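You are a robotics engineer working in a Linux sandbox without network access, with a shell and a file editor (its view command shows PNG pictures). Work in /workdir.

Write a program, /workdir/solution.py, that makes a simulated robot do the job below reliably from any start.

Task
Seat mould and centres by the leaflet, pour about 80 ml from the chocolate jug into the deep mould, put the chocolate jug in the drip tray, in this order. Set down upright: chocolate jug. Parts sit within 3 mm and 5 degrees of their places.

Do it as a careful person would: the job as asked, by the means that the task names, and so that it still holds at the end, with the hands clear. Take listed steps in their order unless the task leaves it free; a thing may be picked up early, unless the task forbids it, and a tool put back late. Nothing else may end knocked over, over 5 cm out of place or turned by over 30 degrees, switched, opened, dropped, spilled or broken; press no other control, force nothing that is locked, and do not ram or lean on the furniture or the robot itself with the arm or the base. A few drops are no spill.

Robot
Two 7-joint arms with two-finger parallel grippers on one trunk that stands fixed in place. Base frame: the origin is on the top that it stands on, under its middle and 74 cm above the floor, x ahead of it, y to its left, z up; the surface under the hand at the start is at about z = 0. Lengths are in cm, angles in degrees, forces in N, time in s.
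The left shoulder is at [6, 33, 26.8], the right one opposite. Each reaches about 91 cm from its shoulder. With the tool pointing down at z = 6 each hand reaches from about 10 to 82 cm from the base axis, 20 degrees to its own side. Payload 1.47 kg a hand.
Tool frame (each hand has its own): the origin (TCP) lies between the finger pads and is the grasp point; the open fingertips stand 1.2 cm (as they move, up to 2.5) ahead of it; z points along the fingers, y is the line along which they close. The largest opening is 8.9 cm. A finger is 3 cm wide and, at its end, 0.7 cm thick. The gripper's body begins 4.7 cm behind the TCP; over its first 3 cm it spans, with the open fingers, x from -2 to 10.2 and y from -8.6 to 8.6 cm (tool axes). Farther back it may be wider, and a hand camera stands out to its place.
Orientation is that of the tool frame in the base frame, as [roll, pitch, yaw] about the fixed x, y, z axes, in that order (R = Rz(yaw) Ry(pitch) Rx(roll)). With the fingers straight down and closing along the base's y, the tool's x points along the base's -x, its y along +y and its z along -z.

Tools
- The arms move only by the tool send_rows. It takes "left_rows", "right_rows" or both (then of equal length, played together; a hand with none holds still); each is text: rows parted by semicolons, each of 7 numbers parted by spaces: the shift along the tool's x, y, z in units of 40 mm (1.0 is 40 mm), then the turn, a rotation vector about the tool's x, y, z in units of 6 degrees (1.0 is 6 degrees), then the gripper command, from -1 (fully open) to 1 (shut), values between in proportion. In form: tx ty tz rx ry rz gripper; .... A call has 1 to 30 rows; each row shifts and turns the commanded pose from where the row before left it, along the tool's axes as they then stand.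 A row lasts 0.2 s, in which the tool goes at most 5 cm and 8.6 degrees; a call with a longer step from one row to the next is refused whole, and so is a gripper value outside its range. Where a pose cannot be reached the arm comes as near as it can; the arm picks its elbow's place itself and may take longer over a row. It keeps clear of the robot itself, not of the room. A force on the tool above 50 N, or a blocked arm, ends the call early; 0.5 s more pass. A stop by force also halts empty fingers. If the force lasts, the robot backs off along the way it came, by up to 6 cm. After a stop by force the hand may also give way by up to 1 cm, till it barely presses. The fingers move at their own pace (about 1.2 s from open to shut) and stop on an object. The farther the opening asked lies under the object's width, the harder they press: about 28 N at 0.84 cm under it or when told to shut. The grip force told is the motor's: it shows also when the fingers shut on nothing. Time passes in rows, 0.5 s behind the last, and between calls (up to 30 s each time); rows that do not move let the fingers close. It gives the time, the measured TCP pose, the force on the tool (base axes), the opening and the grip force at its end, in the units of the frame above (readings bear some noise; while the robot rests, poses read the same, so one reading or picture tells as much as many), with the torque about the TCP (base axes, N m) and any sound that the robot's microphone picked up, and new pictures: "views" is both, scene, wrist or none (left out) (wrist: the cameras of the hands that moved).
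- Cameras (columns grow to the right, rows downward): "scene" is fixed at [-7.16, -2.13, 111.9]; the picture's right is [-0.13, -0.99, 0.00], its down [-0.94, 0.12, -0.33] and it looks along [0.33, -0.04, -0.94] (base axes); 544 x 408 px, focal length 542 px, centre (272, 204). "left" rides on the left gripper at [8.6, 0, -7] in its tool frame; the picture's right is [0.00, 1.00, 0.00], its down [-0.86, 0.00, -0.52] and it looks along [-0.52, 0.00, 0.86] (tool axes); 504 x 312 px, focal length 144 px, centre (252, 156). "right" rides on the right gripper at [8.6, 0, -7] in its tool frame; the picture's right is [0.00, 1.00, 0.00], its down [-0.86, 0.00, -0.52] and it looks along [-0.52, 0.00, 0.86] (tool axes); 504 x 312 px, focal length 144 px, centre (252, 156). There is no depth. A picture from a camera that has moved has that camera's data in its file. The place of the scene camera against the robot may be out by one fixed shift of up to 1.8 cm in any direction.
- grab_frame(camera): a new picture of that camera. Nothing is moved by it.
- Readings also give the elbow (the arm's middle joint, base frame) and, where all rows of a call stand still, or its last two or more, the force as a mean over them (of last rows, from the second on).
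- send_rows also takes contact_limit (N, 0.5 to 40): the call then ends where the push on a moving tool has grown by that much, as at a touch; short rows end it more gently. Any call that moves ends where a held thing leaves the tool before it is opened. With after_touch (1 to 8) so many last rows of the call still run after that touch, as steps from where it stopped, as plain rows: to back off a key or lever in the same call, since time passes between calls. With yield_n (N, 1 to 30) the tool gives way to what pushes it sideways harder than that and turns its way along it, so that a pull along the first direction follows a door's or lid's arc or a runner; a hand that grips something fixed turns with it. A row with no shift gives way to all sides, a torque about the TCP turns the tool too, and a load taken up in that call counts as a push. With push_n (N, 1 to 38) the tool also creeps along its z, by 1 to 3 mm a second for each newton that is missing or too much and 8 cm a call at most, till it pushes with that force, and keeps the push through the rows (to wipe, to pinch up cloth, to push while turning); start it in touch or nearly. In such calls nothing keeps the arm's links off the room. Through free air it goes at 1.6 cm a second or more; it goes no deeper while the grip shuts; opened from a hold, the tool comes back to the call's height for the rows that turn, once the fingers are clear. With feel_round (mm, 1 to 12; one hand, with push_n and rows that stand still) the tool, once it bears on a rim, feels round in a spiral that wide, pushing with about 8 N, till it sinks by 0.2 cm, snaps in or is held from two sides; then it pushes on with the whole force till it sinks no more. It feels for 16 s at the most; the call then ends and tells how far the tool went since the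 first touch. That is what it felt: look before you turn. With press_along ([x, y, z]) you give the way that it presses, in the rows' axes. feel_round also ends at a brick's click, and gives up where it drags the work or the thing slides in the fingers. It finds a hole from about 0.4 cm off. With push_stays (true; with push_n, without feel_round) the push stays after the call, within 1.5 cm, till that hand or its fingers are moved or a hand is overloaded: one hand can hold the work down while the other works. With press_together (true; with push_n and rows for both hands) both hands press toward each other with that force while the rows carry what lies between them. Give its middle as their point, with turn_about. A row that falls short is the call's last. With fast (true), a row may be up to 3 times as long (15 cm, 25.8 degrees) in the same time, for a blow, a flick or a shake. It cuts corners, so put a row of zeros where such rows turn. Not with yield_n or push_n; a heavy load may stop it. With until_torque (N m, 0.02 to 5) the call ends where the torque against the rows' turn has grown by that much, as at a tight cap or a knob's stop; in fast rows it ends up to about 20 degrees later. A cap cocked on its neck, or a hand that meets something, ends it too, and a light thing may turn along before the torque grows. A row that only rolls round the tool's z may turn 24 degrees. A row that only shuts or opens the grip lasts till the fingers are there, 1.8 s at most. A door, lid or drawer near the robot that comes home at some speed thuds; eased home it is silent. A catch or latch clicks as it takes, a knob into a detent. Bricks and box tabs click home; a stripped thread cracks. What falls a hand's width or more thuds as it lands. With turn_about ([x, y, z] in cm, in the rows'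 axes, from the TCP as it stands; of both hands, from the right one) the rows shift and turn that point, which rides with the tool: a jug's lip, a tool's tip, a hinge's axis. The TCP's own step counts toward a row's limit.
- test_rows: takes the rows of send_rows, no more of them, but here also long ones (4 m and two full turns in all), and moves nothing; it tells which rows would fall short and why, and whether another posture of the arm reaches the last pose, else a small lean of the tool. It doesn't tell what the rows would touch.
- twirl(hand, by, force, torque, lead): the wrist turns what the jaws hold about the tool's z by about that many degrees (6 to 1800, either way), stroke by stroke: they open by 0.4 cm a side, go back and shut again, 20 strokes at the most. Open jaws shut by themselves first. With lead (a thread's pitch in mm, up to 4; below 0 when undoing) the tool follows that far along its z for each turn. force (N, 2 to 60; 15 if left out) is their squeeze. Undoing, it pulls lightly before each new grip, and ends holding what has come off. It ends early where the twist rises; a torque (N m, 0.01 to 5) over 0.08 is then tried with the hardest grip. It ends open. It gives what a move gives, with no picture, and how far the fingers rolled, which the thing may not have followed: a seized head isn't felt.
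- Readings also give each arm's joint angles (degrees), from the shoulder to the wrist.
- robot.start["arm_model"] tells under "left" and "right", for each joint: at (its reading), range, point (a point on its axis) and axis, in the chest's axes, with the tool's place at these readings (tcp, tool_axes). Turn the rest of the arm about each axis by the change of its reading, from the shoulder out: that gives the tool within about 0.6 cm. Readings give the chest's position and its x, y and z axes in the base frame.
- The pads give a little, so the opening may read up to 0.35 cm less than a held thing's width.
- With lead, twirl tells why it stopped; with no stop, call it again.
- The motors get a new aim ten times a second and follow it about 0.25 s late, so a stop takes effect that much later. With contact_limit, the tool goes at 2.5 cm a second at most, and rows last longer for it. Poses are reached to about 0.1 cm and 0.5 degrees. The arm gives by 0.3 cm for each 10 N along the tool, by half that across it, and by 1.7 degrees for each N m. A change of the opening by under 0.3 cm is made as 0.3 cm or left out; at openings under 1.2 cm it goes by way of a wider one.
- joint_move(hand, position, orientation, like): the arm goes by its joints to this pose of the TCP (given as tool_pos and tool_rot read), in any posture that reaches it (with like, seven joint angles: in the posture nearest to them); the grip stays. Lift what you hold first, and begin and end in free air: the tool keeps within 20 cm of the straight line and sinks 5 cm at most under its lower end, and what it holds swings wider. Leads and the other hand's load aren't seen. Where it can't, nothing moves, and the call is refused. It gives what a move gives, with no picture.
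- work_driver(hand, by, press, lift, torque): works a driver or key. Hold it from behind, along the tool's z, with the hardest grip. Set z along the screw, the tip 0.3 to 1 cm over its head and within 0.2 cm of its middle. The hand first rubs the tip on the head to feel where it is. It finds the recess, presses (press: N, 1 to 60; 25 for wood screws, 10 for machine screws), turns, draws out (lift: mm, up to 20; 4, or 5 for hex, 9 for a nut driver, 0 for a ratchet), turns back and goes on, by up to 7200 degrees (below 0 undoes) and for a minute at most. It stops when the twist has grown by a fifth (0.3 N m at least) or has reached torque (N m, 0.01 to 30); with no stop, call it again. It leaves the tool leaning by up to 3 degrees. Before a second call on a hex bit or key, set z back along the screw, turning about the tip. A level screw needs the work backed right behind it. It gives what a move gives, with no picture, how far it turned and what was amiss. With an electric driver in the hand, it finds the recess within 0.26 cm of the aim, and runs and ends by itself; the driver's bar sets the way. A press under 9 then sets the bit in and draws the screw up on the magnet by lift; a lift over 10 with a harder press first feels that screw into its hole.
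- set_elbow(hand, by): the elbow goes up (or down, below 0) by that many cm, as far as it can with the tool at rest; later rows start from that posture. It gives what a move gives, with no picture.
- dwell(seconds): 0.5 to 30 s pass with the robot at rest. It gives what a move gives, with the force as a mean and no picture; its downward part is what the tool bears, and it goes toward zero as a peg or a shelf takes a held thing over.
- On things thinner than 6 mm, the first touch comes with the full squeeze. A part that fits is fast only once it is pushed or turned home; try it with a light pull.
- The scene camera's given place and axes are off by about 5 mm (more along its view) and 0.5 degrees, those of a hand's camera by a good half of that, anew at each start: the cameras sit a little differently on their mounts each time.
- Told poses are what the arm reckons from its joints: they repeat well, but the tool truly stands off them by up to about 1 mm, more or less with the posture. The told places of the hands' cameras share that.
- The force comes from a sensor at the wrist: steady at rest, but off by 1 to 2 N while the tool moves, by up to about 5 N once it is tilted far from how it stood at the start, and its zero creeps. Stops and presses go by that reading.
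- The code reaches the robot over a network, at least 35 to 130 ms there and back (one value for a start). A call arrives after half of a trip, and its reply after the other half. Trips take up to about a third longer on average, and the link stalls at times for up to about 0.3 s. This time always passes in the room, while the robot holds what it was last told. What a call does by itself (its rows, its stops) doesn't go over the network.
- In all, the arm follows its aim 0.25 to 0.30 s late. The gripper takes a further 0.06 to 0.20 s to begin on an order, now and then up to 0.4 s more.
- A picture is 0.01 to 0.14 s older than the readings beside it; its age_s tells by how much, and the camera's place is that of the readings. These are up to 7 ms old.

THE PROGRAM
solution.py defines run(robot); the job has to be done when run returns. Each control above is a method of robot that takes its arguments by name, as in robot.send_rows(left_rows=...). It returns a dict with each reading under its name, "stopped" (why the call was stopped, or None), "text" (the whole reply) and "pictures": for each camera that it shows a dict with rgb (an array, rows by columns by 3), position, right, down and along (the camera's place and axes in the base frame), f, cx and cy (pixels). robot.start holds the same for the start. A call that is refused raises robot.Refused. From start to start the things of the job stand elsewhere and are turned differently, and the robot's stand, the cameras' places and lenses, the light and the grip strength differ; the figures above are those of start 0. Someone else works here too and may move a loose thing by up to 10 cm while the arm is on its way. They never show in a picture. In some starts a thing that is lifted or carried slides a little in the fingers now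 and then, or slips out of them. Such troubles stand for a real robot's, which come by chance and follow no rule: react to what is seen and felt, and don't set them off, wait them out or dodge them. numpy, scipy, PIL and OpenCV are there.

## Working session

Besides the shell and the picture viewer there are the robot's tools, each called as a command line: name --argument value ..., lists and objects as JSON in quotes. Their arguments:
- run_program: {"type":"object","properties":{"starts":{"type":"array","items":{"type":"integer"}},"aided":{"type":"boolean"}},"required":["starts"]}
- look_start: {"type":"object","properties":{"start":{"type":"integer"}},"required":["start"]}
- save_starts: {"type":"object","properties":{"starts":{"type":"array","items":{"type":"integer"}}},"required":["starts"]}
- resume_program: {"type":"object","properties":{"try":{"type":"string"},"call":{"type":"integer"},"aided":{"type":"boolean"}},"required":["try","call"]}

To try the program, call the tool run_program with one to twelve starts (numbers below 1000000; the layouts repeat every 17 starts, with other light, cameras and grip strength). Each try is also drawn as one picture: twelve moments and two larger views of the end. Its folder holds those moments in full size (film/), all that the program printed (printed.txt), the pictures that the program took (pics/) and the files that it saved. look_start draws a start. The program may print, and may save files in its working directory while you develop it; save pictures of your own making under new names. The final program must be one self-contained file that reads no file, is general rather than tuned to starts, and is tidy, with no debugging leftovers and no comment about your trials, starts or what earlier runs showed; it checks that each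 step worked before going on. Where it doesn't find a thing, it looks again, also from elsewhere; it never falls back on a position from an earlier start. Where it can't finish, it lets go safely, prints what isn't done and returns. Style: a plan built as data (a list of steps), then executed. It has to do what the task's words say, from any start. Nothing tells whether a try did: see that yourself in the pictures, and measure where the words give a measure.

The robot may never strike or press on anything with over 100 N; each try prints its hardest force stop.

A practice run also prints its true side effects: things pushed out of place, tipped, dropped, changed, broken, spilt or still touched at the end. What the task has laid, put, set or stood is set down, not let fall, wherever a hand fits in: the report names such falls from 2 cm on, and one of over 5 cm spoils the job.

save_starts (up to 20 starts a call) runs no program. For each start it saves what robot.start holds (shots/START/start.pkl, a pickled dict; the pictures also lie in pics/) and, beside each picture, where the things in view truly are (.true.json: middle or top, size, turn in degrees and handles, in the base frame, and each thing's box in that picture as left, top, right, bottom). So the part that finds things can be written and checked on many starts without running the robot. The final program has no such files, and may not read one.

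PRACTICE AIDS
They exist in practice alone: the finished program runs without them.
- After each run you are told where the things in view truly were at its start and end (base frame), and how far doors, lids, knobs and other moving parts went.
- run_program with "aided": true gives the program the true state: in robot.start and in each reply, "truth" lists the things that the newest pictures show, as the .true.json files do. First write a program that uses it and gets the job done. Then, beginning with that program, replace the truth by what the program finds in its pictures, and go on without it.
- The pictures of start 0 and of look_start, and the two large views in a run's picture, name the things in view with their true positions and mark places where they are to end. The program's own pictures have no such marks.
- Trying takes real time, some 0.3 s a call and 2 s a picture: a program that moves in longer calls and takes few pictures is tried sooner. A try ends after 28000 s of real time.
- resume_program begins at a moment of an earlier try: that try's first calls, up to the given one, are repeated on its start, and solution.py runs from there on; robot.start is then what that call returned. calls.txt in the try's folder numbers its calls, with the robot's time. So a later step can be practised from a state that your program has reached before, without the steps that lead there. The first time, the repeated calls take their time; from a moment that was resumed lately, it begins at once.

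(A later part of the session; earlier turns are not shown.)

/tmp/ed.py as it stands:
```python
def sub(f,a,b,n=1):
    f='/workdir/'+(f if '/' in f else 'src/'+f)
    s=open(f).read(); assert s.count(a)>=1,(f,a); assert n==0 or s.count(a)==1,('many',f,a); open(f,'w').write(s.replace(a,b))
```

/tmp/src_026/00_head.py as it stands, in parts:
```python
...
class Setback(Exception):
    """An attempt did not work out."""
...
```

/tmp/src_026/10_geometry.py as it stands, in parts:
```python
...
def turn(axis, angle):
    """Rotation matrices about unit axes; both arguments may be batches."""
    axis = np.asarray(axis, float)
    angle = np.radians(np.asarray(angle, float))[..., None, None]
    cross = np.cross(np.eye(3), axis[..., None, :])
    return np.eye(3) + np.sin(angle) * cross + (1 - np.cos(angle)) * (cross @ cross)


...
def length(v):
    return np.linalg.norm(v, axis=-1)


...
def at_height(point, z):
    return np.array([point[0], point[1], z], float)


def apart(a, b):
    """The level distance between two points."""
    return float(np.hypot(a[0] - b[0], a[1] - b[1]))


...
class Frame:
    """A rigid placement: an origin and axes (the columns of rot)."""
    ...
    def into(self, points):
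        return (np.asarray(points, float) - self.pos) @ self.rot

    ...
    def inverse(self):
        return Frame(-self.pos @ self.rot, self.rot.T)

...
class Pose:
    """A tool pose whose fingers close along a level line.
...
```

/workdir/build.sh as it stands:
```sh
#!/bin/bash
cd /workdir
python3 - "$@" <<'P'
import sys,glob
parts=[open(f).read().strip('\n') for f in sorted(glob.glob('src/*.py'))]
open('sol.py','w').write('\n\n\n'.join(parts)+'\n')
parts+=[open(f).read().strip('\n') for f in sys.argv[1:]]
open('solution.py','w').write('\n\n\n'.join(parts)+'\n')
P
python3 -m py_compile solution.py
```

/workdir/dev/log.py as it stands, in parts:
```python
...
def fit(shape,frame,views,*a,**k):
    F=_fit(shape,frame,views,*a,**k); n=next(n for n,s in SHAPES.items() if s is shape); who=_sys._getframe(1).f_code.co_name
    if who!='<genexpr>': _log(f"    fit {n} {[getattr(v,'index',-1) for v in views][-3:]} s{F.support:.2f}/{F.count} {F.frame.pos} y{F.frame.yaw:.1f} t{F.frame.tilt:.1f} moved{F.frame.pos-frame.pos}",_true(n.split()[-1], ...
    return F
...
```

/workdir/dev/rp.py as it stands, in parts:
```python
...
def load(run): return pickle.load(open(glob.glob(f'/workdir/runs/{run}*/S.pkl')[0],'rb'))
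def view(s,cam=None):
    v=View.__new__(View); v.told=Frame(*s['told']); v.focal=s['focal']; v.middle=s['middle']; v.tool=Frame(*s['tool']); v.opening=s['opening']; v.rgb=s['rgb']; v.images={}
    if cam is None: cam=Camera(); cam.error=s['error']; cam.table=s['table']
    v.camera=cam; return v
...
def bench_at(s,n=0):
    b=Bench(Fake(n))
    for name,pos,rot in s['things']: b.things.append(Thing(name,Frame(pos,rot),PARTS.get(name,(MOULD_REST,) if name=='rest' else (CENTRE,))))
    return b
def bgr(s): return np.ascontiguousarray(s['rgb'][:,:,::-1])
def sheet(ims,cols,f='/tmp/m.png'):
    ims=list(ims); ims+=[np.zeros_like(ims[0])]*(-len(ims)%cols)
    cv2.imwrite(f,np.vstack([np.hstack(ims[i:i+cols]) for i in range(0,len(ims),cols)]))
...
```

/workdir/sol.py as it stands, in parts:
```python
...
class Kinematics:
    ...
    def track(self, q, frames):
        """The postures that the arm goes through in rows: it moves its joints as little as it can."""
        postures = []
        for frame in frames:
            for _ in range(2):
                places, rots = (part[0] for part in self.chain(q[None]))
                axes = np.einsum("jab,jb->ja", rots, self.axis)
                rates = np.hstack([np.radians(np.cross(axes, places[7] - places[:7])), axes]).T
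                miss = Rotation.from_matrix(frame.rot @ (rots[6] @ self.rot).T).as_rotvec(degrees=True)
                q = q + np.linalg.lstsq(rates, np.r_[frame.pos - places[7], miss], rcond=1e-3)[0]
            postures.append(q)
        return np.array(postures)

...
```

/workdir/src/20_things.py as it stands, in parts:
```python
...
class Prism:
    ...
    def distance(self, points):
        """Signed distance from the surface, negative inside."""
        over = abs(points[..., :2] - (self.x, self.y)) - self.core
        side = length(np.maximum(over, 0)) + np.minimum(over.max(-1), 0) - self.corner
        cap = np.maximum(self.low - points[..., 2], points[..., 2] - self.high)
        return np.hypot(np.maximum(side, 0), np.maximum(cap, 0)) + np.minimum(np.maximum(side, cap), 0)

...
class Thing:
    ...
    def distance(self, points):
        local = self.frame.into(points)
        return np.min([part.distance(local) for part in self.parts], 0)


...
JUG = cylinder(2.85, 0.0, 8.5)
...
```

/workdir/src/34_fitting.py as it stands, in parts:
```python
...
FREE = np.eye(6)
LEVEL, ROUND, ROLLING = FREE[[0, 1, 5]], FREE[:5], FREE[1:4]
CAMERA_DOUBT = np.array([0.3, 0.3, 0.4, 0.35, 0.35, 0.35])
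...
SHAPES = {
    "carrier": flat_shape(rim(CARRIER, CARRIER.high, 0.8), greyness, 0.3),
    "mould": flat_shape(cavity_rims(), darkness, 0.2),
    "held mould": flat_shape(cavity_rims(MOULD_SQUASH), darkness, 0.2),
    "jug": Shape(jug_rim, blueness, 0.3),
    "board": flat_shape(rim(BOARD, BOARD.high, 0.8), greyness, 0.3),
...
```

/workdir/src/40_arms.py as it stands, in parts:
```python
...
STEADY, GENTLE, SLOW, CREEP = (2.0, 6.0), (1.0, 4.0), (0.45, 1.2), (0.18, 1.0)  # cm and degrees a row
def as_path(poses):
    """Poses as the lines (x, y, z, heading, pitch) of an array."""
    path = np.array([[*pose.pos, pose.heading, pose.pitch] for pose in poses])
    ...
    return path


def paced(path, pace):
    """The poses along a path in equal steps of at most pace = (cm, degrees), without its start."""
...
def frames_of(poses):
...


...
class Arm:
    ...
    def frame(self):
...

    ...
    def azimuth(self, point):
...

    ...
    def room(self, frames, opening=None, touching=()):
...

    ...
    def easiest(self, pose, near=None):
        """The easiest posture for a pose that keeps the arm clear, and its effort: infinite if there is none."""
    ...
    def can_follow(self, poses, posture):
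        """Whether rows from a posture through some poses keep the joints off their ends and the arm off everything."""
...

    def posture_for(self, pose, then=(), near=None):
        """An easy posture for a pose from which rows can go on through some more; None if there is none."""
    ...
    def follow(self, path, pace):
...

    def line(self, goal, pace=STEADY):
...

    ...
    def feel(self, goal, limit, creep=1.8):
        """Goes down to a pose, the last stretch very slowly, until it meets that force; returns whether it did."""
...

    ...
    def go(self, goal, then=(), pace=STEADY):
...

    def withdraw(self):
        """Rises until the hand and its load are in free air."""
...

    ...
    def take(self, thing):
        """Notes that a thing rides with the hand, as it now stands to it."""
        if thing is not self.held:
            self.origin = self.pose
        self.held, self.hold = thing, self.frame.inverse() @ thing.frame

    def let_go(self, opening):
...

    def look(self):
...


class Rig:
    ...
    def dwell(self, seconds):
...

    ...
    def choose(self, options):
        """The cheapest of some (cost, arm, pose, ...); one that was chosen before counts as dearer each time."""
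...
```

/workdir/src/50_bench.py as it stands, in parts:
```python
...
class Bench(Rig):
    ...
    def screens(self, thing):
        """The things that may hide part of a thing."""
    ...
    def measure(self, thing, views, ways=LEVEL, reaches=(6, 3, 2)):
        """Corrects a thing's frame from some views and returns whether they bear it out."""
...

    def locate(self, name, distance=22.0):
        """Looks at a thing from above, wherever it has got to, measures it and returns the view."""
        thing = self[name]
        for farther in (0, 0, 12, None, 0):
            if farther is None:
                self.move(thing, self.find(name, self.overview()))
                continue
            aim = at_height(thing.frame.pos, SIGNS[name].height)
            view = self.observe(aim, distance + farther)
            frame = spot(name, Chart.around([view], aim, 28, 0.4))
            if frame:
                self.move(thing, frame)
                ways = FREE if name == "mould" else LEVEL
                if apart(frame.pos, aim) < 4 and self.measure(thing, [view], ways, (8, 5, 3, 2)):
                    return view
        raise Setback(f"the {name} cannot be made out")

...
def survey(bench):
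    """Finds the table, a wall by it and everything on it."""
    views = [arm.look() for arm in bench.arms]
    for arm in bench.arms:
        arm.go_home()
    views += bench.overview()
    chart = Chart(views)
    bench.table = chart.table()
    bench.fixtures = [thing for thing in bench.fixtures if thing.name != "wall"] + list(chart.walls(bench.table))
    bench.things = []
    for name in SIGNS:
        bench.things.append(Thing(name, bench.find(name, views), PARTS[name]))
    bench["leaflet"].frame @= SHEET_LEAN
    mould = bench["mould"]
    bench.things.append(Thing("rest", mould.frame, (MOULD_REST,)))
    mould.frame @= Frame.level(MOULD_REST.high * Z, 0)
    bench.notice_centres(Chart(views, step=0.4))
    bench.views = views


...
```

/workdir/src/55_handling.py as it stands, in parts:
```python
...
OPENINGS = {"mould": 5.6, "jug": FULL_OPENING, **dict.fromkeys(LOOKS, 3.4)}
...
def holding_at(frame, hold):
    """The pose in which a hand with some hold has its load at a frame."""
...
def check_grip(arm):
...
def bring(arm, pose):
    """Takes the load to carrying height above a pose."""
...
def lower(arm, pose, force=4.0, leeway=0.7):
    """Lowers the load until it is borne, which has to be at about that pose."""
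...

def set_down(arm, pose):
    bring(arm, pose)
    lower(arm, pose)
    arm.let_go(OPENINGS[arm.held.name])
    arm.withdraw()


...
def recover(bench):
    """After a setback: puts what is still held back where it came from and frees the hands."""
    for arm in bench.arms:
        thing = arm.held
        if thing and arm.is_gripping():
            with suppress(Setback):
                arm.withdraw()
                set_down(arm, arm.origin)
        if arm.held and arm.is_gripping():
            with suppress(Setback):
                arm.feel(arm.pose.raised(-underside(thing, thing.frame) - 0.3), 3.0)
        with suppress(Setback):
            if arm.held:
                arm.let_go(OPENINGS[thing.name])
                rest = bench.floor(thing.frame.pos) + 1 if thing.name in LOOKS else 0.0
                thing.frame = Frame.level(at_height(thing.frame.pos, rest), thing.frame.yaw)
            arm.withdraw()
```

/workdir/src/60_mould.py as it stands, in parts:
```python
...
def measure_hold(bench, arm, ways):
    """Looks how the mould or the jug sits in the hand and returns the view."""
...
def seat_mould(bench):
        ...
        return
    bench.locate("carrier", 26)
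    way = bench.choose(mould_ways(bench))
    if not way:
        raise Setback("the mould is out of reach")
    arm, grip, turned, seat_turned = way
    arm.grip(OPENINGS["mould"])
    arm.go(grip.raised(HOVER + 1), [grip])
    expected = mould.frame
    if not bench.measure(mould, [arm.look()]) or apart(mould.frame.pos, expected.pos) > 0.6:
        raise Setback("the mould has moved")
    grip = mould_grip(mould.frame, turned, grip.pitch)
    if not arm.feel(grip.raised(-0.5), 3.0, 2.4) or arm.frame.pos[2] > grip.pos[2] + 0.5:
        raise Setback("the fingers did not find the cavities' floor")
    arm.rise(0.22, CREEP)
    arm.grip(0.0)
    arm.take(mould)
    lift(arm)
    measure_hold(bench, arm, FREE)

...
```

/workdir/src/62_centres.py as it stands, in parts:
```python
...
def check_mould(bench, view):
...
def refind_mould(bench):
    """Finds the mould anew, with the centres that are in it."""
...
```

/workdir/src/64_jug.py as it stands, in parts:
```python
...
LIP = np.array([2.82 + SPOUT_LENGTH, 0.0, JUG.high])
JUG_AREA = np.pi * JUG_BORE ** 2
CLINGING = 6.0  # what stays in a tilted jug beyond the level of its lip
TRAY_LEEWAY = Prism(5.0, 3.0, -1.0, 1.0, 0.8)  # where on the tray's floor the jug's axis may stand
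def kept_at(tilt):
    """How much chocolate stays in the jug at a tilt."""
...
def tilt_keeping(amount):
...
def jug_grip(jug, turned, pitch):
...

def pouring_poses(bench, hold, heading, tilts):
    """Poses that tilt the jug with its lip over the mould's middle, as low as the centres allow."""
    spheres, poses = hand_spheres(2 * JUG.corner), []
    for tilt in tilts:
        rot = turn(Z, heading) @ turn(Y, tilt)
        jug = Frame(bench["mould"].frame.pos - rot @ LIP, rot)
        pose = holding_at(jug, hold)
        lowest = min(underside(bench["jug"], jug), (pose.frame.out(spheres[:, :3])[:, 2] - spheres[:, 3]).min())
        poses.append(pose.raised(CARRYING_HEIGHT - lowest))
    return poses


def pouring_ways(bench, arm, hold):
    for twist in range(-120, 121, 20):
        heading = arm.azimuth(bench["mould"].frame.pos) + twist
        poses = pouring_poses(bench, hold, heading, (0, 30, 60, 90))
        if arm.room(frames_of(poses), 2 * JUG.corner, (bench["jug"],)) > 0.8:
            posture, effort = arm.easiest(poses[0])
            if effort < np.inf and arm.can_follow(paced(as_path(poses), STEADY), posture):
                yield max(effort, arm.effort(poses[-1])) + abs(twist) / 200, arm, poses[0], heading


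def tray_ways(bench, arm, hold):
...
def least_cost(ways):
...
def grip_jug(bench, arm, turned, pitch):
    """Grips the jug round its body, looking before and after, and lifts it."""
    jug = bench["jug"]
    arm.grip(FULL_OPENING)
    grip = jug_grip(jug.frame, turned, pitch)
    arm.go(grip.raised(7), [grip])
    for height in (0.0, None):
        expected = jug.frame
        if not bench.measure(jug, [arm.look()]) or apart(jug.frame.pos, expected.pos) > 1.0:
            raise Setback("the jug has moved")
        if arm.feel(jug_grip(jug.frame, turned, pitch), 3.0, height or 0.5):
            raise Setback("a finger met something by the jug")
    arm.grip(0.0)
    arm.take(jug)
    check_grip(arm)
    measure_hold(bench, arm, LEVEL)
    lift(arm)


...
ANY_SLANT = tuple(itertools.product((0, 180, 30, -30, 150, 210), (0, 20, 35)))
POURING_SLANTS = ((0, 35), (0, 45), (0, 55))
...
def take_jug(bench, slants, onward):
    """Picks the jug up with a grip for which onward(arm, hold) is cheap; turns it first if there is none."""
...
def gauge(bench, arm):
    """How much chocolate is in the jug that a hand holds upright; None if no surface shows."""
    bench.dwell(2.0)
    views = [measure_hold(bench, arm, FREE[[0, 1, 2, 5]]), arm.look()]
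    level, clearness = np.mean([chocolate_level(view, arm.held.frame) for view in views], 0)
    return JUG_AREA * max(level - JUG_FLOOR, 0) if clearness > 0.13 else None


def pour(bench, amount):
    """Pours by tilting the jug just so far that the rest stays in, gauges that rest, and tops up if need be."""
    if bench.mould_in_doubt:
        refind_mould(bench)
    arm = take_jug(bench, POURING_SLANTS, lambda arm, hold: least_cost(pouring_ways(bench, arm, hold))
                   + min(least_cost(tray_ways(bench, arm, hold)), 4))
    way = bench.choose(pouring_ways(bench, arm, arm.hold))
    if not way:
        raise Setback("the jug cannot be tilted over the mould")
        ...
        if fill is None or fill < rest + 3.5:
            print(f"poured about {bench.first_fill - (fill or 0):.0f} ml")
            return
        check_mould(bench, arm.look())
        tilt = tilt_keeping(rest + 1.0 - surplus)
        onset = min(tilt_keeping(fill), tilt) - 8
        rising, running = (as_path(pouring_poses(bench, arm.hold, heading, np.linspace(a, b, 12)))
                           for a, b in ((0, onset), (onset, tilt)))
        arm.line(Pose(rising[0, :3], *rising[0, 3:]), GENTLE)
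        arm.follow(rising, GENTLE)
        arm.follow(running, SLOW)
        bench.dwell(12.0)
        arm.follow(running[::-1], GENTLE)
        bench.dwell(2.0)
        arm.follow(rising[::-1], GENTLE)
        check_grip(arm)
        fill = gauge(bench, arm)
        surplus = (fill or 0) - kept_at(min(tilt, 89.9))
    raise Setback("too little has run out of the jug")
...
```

```bash
cd /workdir; ls runs | tail -20; for r in runs/026_*; do echo $r; grep -n "STEP pour" $r/log.txt; done; awk '/STEP pour/,0' runs/026_start205/log.txt | cut -c1-230
```

```text
013_start212
013_start214
014_start209
015_start226
015_start229
016_start226
016_start229
017_start204
018_start204
019_start204
020_start204
021_start204
021_start205
022_start204
023_start204
024_start204
025_start204
026_start204
026_start205
026_start206
runs/026_start204
721: 735.1 STEP pour 80 ml into the mould (call 478)
runs/026_start205
633: 719.8 STEP pour 80 ml into the mould (call 421)
runs/026_start206
 719.8 STEP pour 80 ml into the mould (call 421)
 721.6   #422 joint l [ 26.29 -17.91  15.37] h80 p25 q[92, 41, -28, 75, 5, 89, 146] o2.67 g0.2 F[0.1, 0.5, 0.9]   
 725.2   #423 joint l [ 32.73 -19.52  15.4 ] h-63 p10 q[61, 20, 2, 106, -1, 44, 1] o2.67 g0.1 F[0.8, 0.4, -0.3]   
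 725.2   #424 look 108 observe<locate<take_jug
 725.2     fit jug [108] s1.00/160 [ 36.44 -25.75   0.  ] y51.9 t0.0 moved[-0.36 -0.15  0.  ] true [ 35.2 -27.1   4.3] y-128.0 t0 d[1.24 1.35]
 729.0   #425 send_ r [ 48.01 -33.04  36.98] h0 p10 q o8.88 g0.0 F[0.2, -0.2, -0.3]   grip<grip_jug<take_jug
 730.9   #426 joint l [48.   33.06 37.01] h0 p10 q[7, -19, -6, 116, -2, 73, 2] o2.67 g0.0 F[0.0, 0.2, 0.0]   
 730.9 SETBACK the right arm finds no clear way to [ 36. -26.  13.]
 734.0   #427 joint r [ 29.94 -22.47  15.39] h-26 p10 q[29, -45, 1, 168, -10, 51, 62] o8.88 g0.0 F[0.1, 0.0, 0.0]   
 734.0   #428 look 109 observe<locate<take_jug
 734.0     fit jug [109] s1.00/160 [ 36.32 -25.75   0.  ] y52.2 t0.0 moved[-0.12  0.    0.  ] true [ 35.2 -27.1   4.3] y-128.0 t0 d[1.12 1.35]
 739.0   #429 joint r [ 36.31 -25.77  15.43] h52 p35 q[-35, -9, 12, 154, -121, -43, 57] o8.88 g0.2 F[0.5, 0.0, -0.5]   
 739.9   #430 joint r [ 36.29 -25.71  13.5 ] h52 p35 q[-35, -6, 11, 156, -117, -40, 51] o8.88 g0.0 F[0.6, 0.1, -0.3]   
 739.9   #431 look 110 grip_jug<take_jug<pour
 739.9     fit jug [110] s0.98/160 [ 36.35 -25.83   0.  ] y51.6 t0.0 moved[ 0.03 -0.08  0.  ] true [ 35.2 -27.1   4.3] y-128.0 t0 d[1.15 1.27]
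 744.5   #432 send_ r [ 36.43 -25.9    6.51] h52 p35 q o8.88 g0.1 F[0.4, 0.3, -0.5]   play<feel<grip_jug
 744.5   #433 look 111 grip_jug<take_jug<pour
 744.5     fit jug [111] s0.64/150 [ 36.29 -25.88   0.  ] y52.2 t0.0 moved[-0.06 -0.05  0.  ] true [ 35.2 -27.1   4.3] y-128.0 t0 d[1.09 1.22]
 745.8   #434 send_ r [ 36.33 -25.95   6.5 ] h52 p35 q o8.88 g0.1 F[0.6, 0.3, -0.6]   play<feel<grip_jug
 748.0   #435 send_ r [ 36.3  -25.93   6.51] h52 p35 q o5.54 g27.7 F[0.6, 0.3, -0.5]   grip<grip_jug<take_jug
 748.0   #436 look 112 measure_hold<grip_jug<take_jug
 748.0     fit jug [112] s0.65/72 [ 36.37 -25.93  -0.  ] y52.0 t0.0 moved[ 0.08 -0.05  0.  ] true [ 35.3 -27.1   4.3] y-128.0 t0 d[1.07 1.17]
 749.9   #437 send_ r [ 36.26 -25.91  10.72] h52 p35 q o5.54 g27.6 F[0.4, 0.1, -2.4]   play<follow<line
 757.0   #438 send_ r [27.7  -6.82 10.78] h-27 p35 q o5.54 g27.3 F[-0.3, -0.1, -1.9]   play<follow<carry
 758.4   #439 send_ r [24.82 -6.55 10.73] h-32 p35 q o5.54 g27.8 F[0.3, -0.1, -1.5]   play<follow<carry
 761.0   #440 dwell r [24.84 -6.56 10.68] h-32 p35 q o5.54 g27.8 F[0.2, 0.0, -1.4]   
 761.0   #441 look 113 measure_hold<gauge<g
 761.0     fit jug [113] s0.67/70 [24.88 -6.59  4.14] y-32.5 t0.2 moved[ 0.04  0.02 -0.03] true [23.5 -5.7  8.4] y148.0 t0 d[ 1.38 -0.89]
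 761.0   #442 look 114 gauge<g<pour
 761.0     chocolate_level [3.95 0.24]
 761.0     chocolate_level [3.94 0.26]
 761.0     gauge 91.34229832629994
 761.0   #443 look 115 pour<carry_out<carry_out
 761.0     fit mould [115] s0.95/113 [27.8  -8.47  0.55] y170.5 t0.0 moved[-0.15  0.09  0.  ] true [27.9 -8.5  1.5] y-10.0 t0 d[-0.1   0.03]
 761.0     tilt_keeping 85.02510551527587
 761.0     tilt_keeping 60.43659457768449
 762.4   #444 send_ r [24.68 -6.47 10.74] h-32 p35 q o5.54 g27.9 F[0.4, -0.1, -1.6]   play<follow<line
 766.1   #445 send_ r [24.58 -6.41 10.52] h-32 p-17 q o5.54 g27.3 F[0.2, 0.7, -2.3]   play<follow<pour
 772.5   #446 send_ r [25.87 -7.28  9.04] h-32 p-50 q o5.54 g27.9 F[0.5, 1.7, -2.3]   play<follow<pour
 785.0   #447 dwell r [25.86 -7.28  9.05] h-32 p-50 q o5.54 g27.1 F[0.7, 1.7, -1.8]   
 787.6   #448 send_ r [24.54 -6.45 10.5 ] h-32 p-18 q o5.54 g27.3 F[0.2, 0.6, -1.5]   play<follow<pour
 790.2   #449 dwell r [24.56 -6.44 10.5 ] h-32 p-18 q o5.54 g27.3 F[0.3, 0.6, -1.4]   
 793.8   #450 send_ r [24.62 -6.49 10.73] h-32 p35 q o5.54 g27.9 F[-0.1, -0.2, -0.5]   play<follow<pour
 796.4   #451 dwell r [24.62 -6.5  10.72] h-32 p35 q o5.54 g27.4 F[-0.2, -0.2, -0.4]   
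 796.4   #452 look 116 measure_hold<gauge<g
 796.4     fit jug [116] s0.67/70 [24.69 -6.53  4.16] y-32.0 t0.3 moved[-0.02  0.03 -0.02] true [23.3 -5.7  8.4] y148.0 t0 d[ 1.39 -0.83]
 796.4   #453 look 117 gauge<g<pour
 796.4     chocolate_level [0.29 0.24]
 796.4     chocolate_level [0.32 0.23]
 796.4     gauge 4.9213998534952035
 796.4 STEP stand the jug in the drip tray (call 453)
 804.8   #454 send_ r [ 41.96 -27.74  10.75] h18 p35 q o5.54 g27.6 F[0.3, -0.2, -1.4]   play<follow<carry
 810.6   #455 send_ r [ 27.53 -47.23  10.96] h54 p35 q o5.54 g27.8 F[0.5, 0.4, -1.7]   play<follow<carry
 814.7   #456 send_ r [ 27.49 -47.38   6.92] h55 p35 q o5.54 g27.5 F[0.4, 0.0, -0.2] stopped in row 17 (right hand): TOUCH  play<feel<lower
 816.1   #457 send_ r [ 27.5  -47.38   6.92] h55 p35 q o8.88 g0.1 F[0.7, 0.0, -0.8]   grip<let_go<set_down
 817.4   #458 send_ r [ 27.47 -47.36   7.94] h55 p35 q o8.88 g0.0 F[0.5, 0.2, -1.1]   play<follow<line
 817.4 SETBACK no hand can look at [ 27. -47.   8.]
 817.4 SETBACK no hand can look at [ 27. -47.   8.]
 817.4 SETBACK no hand can look at [ 27. -47.   8.]
 817.4 SETBACK no hand can look at [ 27. -47.   8.]
 817.4 SETBACK no hand can look at [ 27. -47.   8.]
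 817.4 SETBACK no hand can look at [ 27. -47.   8.]
 817.4 STEP take the hands clear (call 458)
 817.4 SETBACK the right arm finds no clear way to [ 48. -33.  37.]
 817.4 SETBACK the right arm finds no clear way to [ 48. -33.  37.]
 817.4 SETBACK the right arm finds no clear way to [ 48. -33.  37.]
 817.4 SETBACK the right arm finds no clear way to [ 48. -33.  37.]
```

```bash
cd /workdir; ./build.sh dev/log.py; ./py - <<'E'
from rp import *
import glob
for f in sorted(glob.glob('runs/02*/S.pkl')):
    S=pickle.load(open(f,'rb'))
    for i,s in enumerate(S):
        if s['tag'].startswith('measure_hold') and ('jug' in s['tag'] or 'gauge' in s['tag']):
            v=view(s); j=Frame(*[x for x in s['things'] if x[0]=='jug'][0][1:])
            F=fit(SHAPES['jug'],j,[v],FREE,(14,8,5,3,2)); d=j.inverse()@F.frame
            out=[f"{F.support:.2f} rim {d.out(8.5*Z)-8.5*Z} tilt {d.tilt:.1f}"]
            for ang,dz in((5,-.5),(-5,0),(3,0)):
                j2=j@Frame(6.5*Z,np.eye(3))@Frame(dz*Z,turn(Y,ang))@Frame(-6.5*Z,np.eye(3))
                F=fit(SHAPES['jug'],j2,[v],FREE,(14,8,5,3,2)); d=j2.inverse()@F.frame; e=j.inverse()@F.frame
                out.append(f"| {F.support:.2f} {length(d.out(8.5*Z)-8.5*Z):.2f} t{d.tilt:.1f} err{e.tilt:.1f}")
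            print(f[5:17],i,s['tag'][13:22],*out)
E
```

```text
026_start204 124 grip_jug< 0.74 rim [-0.07 -0.14  0.12] tilt 0.4 | 0.73 0.67 t5.2 err0.3 | 0.75 0.21 t4.9 err0.3 | 0.74 0.26 t3.2 err0.4
026_start205 112 grip_jug< 0.94 rim [ 0.1  -0.09 -0.13] tilt 4.1 | 0.94 0.40 t0.9 err4.1 | 0.94 0.31 t9.1 err4.1 | 0.94 0.16 t1.1 err4.1
026_start205 113 gauge<g 0.78 rim [ 0.11  0.01 -0.08] tilt 2.3 | 0.78 0.43 t3.2 err2.4 | 0.78 0.30 t7.1 err2.3 | 0.78 0.08 t1.5 err2.4
026_start205 116 gauge<g 0.77 rim [ 0.05 -0.01 -0.07] tilt 2.4 | 0.77 0.45 t3.2 err2.4 | 0.77 0.24 t7.1 err2.4 | 0.77 0.09 t1.5 err2.4
```

```bash
cd /workdir; ./py - <<'E'
from ed import sub
J='64_jug.py'
sub(J,'CLINGING = 6.0  # what stays in a tilted jug beyond the level of its lip','CLINGING = 3.0  # what stays in a tilted jug beyond the level of its lip\nHELD_BACK = 10.0  # in the first go, which shows how the jug empties')
sub(J,'''def pouring_poses(bench, hold, heading, tilts):''','''def pouring_poses(bench, hold, heading, tilts=(0, 30, 60, 90)):''')
sub(J,'''        poses = pouring_poses(bench, hold, heading, (0, 30, 60, 90))
        if arm.room(frames_of(poses), 2 * JUG.corner, (bench["jug"],)) > 0.8:
            posture, effort = arm.easiest(poses[0])
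            if effort < np.inf and arm.can_follow(paced(as_path(poses), STEADY), posture):
                yield max(effort, arm.effort(poses[-1])) + abs(twist) / 200, arm, poses[0], heading
''','''        poses = pouring_poses(bench, hold, heading)
        if arm.room(frames_of(poses), 2 * JUG.corner, (bench["jug"],)) > 0.8:
            effort = arm.effort(poses[0], poses[-1])
            if effort < np.inf and arm.posture_for(poses[0], poses[1:]) is not None:
                yield effort + abs(twist) / 200, arm, poses[0], heading
''')
sub(J,'''    for height in (0.0, None):
''','''    for _ in range(2):
''')
sub(J,'''        if arm.feel(jug_grip(jug.frame, turned, pitch), 3.0, height or 0.5):''','''        if arm.feel(jug_grip(jug.frame, turned, pitch), 3.0, 0.5):''')
sub(J,'''    bench.dwell(2.0)
    views = [measure_hold(bench, arm, FREE[[0, 1, 2, 5]]), arm.look()]
''','''    bench.dwell(2.0)
    mouth = arm.hold.out(JUG.high * Z)
    views = [measure_hold(bench, arm, UPRIGHT), arm.look()]
    if length(arm.hold.out(JUG.high * Z) - mouth) > 0.25:
        raise Setback("the jug has slid in the hand")
''')
sub('34_fitting.py','LEVEL, ROUND, ROLLING = FREE[[0, 1, 5]], FREE[:5], FREE[1:4]','LEVEL, UPRIGHT, ROUND, ROLLING = FREE[[0, 1, 5]], FREE[[0, 1, 2, 5]], FREE[:5], FREE[1:4]')
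s=open('src/'+J).read()
a=s.index('def pour(bench, amount):')
s=s[:a]+'''def tip_jug(bench, arm, heading, onset, tilt):
    """Tilts the jug, slowly from where it is about to run, lets it run dry and drip off, and rights it."""
    rising, running = (as_path(pouring_poses(bench, arm.hold, heading, np.linspace(a, b, 12)))
                       for a, b in ((0, onset), (onset, tilt)))
    arm.follow(np.vstack([as_path([arm.pose]), rising]), GENTLE)
    arm.follow(running, SLOW)
    bench.dwell(12.0)
    arm.follow(running[::-1], GENTLE)
    bench.dwell(2.0)
    arm.follow(rising[::-1], GENTLE)
    check_grip(arm)


def pour(bench, amount):
    """Pours by tilting the jug just so far that the rest stays in, gauges that rest, and tops up."""
    if bench.mould_in_doubt:
        refind_mould(bench)
    bench.locate("tray", 20)
    arm = take_jug(bench, POURING_SLANTS, lambda arm, hold: least_cost(pouring_ways(bench, arm, hold))
                   + min(least_cost(tray_ways(bench, arm, hold)), 4))
    heading = carry_jug_to_mould(bench, arm)
    fill, surplus = gauge(bench, arm), -HELD_BACK
    if bench.first_fill is None:
        if fill is None:
            raise Setback("no chocolate shows in the jug")
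        bench.first_fill = fill
    rest = max(bench.first_fill - amount, 0)
    for _ in range(5):
        if fill is None or fill < rest + 3.0:
            print(f"poured about {bench.first_fill - (fill or 0):.0f} ml")
            return
        check_mould(bench, arm.look())
        tilt = tilt_keeping(rest - surplus)
        tip_jug(bench, arm, heading, min(tilt_keeping(fill), tilt) - 8, tilt)
        fill = gauge(bench, arm)
        surplus = (fill or 0) - kept_at(min(tilt, 89.9))
    raise Setback("too little has run out of the jug")


def jug_is_in_tray(bench):
    jug, tray = bench["jug"], bench["tray"]
    return (bench.measure(tray, [bench.locate("jug", 16)])
            and TRAY_LEEWAY.distance(tray.frame.into(at_height(jug.frame.pos, 0))) < 0.5)


def stand_jug_in_tray(bench):
    tray = bench["tray"]
    arm = next((arm for arm in bench.arms if arm.held), None)
    if arm is None and jug_is_in_tray(bench):
        return
    if arm and least_cost(tray_ways(bench, arm, arm.hold)) == np.inf:
        put_back(arm)
        arm = None
    if arm is None:
        bench.locate("tray", 20)
        arm = take_jug(bench, ANY_SLANT + POURING_SLANTS, lambda arm, hold: least_cost(tray_ways(bench, arm, hold)))
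    way = bench.choose(tray_ways(bench, arm, arm.hold))
    if not way:
        raise Setback("the tray is out of reach")
    place, expected = way[1].frame @ arm.hold, tray.frame
    bring(arm, way[1])
    if not bench.measure(tray, [measure_hold(bench, arm, UPRIGHT)]) or apart(tray.frame.pos, expected.pos) > 0.6:
        raise Setback("the tray is not where it was")
    release_at(arm, holding_at(place, arm.hold))
    if not jug_is_in_tray(bench):
        raise Setback("the jug does not stand in the tray")
'''
s=s.replace('''def tip_jug(''','''def carry_jug_to_mould(bench, arm):
    """Brings the jug to where it can be tilted over the mould, and returns the heading of its spout there."""
    for _, _, upright, heading in sorted(pouring_ways(bench, arm, arm.hold), key=lambda way: way[0]):
        with suppress(Blocked):
            arm.go(upright, pouring_poses(bench, arm.hold, heading)[1:], GENTLE)
            return heading
    raise Setback("the jug cannot be tilted over the mould")


def tip_jug(''')
s=s.replace('''    arm.follow(np.vstack([as_path([arm.pose]), rising]), GENTLE)
''','''    arm.line(Pose(rising[0, :3], *rising[0, 3:]), GENTLE)
    arm.follow(rising, GENTLE)
''')
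open('src/'+J,'w').write(s)
H='55_handling.py'
sub(H,'''def set_down(arm, pose):
    bring(arm, pose)
    lower(arm, pose)
    arm.let_go(OPENINGS[arm.held.name])
    arm.withdraw()
''','''def release_at(arm, pose):
    lower(arm, pose)
    arm.let_go(OPENINGS[arm.held.name])
    arm.withdraw()


def set_down(arm, pose):
    bring(arm, pose)
    release_at(arm, pose)


def put_back(arm):
    set_down(arm, holding_at(arm.origin, arm.hold))
''')
sub(H,'''                set_down(arm, arm.origin)
''','''                put_back(arm)
''')
sub('40_arms.py','self.origin = self.pose','self.origin = thing.frame')
E
./build.sh dev/log.py; ./py /tmp/l.py
```

```text
(no output)
```

View /tmp/m.png

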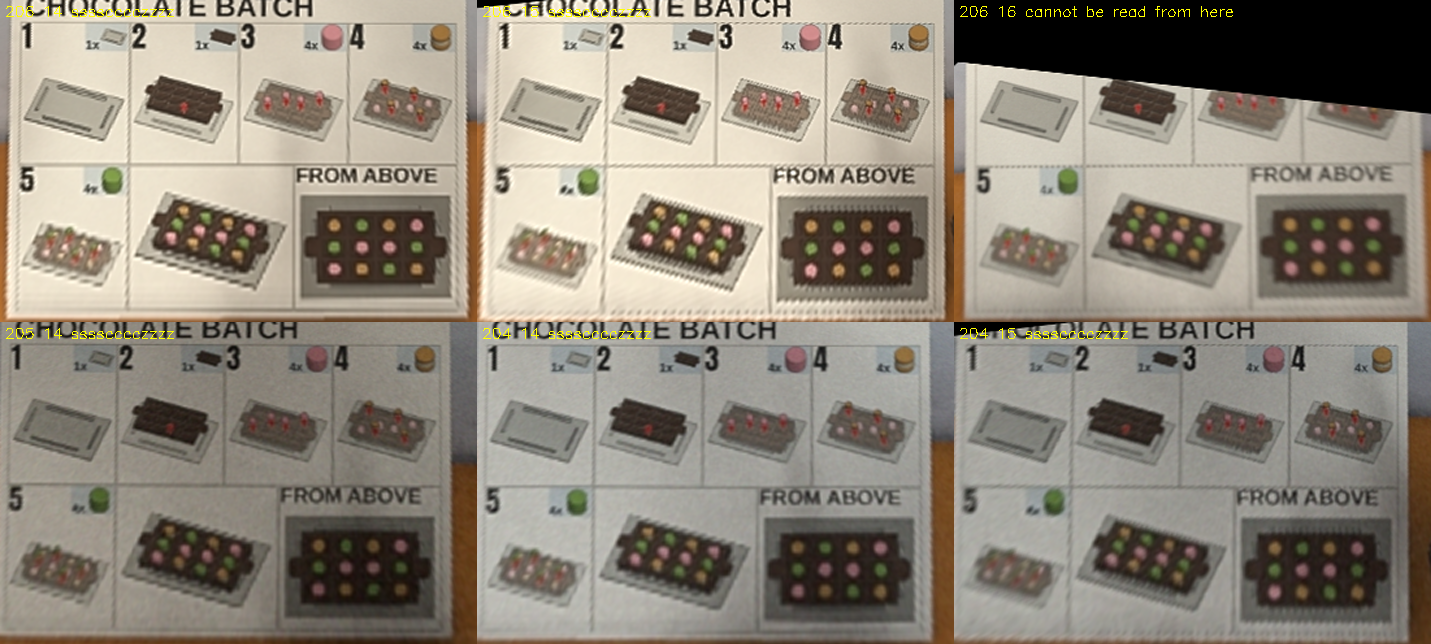

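```bash
cd /workdir; ./py - <<'E'
from ed import sub
J='64_jug.py'
sub(J,'''jug = Frame(bench["mould"].frame.pos - rot @ LIP, rot)''','''jug = Frame(bench["carrier"].frame.pos - rot @ LIP, rot)''')
sub(J,'''heading = arm.azimuth(bench["mould"].frame.pos) + twist''','''heading = arm.azimuth(bench["carrier"].frame.pos) + twist''')
sub(J,'''    if bench.mould_in_doubt:
        refind_mould(bench)
    bench.locate("tray", 20)
''','''    if bench.first_fill is not None:
        bench.locate("carrier", 26)
    elif bench.mould_in_doubt:
        refind_mould(bench)
    bench.locate("tray", 20)
''')
sub(J,'''    if bench.first_fill is None:
        if fill is None:
''','''    if bench.first_fill is None:
        check_mould(bench, arm.look())
        if fill is None:
''')
sub(J,'''        check_mould(bench, arm.look())
        tilt = tilt_keeping''','''        bench.check_place("carrier", arm.look())
        tilt = tilt_keeping''')
sub(J,'''    tray = bench["tray"]
    arm = next(''','''    arm = next(''')
sub(J,'''    place, expected = way[1].frame @ arm.hold, tray.frame
''','''    place = way[1].frame @ arm.hold
''')
sub(J,'''    if not bench.measure(tray, [measure_hold(bench, arm, UPRIGHT)]) or apart(tray.frame.pos, expected.pos) > 0.6:
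        raise Setback("the tray is not where it was")
''','''    bench.check_place("tray", measure_hold(bench, arm, UPRIGHT))
''')
sub(J,'''        expected = jug.frame
        if not bench.measure(jug, [arm.look()]) or apart(jug.frame.pos, expected.pos) > 1.0:
            raise Setback("the jug has moved")
''','''        bench.check_place("jug", arm.look(), 1.0)
''')
sub('60_mould.py','''    expected = mould.frame
    if not bench.measure(mould, [arm.look()]) or apart(mould.frame.pos, expected.pos) > 0.6:
        raise Setback("the mould has moved")
''','''    bench.check_place("mould", arm.look())
''')
sub('62_centres.py','''    mould = bench["mould"]
    before = mould.frame
    if not bench.measure(mould, [view], LEVEL, (4, 2)) or apart(mould.frame.pos, before.pos) > 0.5:
        mould.frame, bench.mould_in_doubt = before, True
        raise Setback("the mould is not where it was")
''','''    bench.mould_in_doubt = True
    bench.check_place("mould", view, reaches=(4, 2))
    bench.mould_in_doubt = False
''')
sub('50_bench.py','''    def locate(self, name''','''    def check_place(self, name, view, leeway=0.6, reaches=(6, 3, 2)):
        """Measures a thing again, which has to be about where it was."""
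        thing = self[name]
        before = thing.frame
        if not self.measure(thing, [view], LEVEL, reaches) or apart(thing.frame.pos, before.pos) > leeway:
            thing.frame = before
            raise Setback(f"the {name} is not where it was")

    def locate(self, name''')
E
./build.sh dev/log.py; ./py - <<'E'
from rp import *
S=load('026_start205')
for i in (113,115,116):
    s=S[i]; b=bench_at(s); v=view(s)
    c=b['carrier']; f=fit(SHAPES['carrier'],c.frame,[v],LEVEL,(6,3,2),b.screens(c)); print(f.support,f.count,f.frame.pos-c.frame.pos)
sheet([bgr(S[i]) for i in (113,116)],2)
E
```

```text
0.8888888888888888 72 [-0.14  0.12  0.  ]
0.8888888888888888 72 [-0.14  0.12  0.  ]
0.875 72 [-0.15  0.12  0.  ]
```

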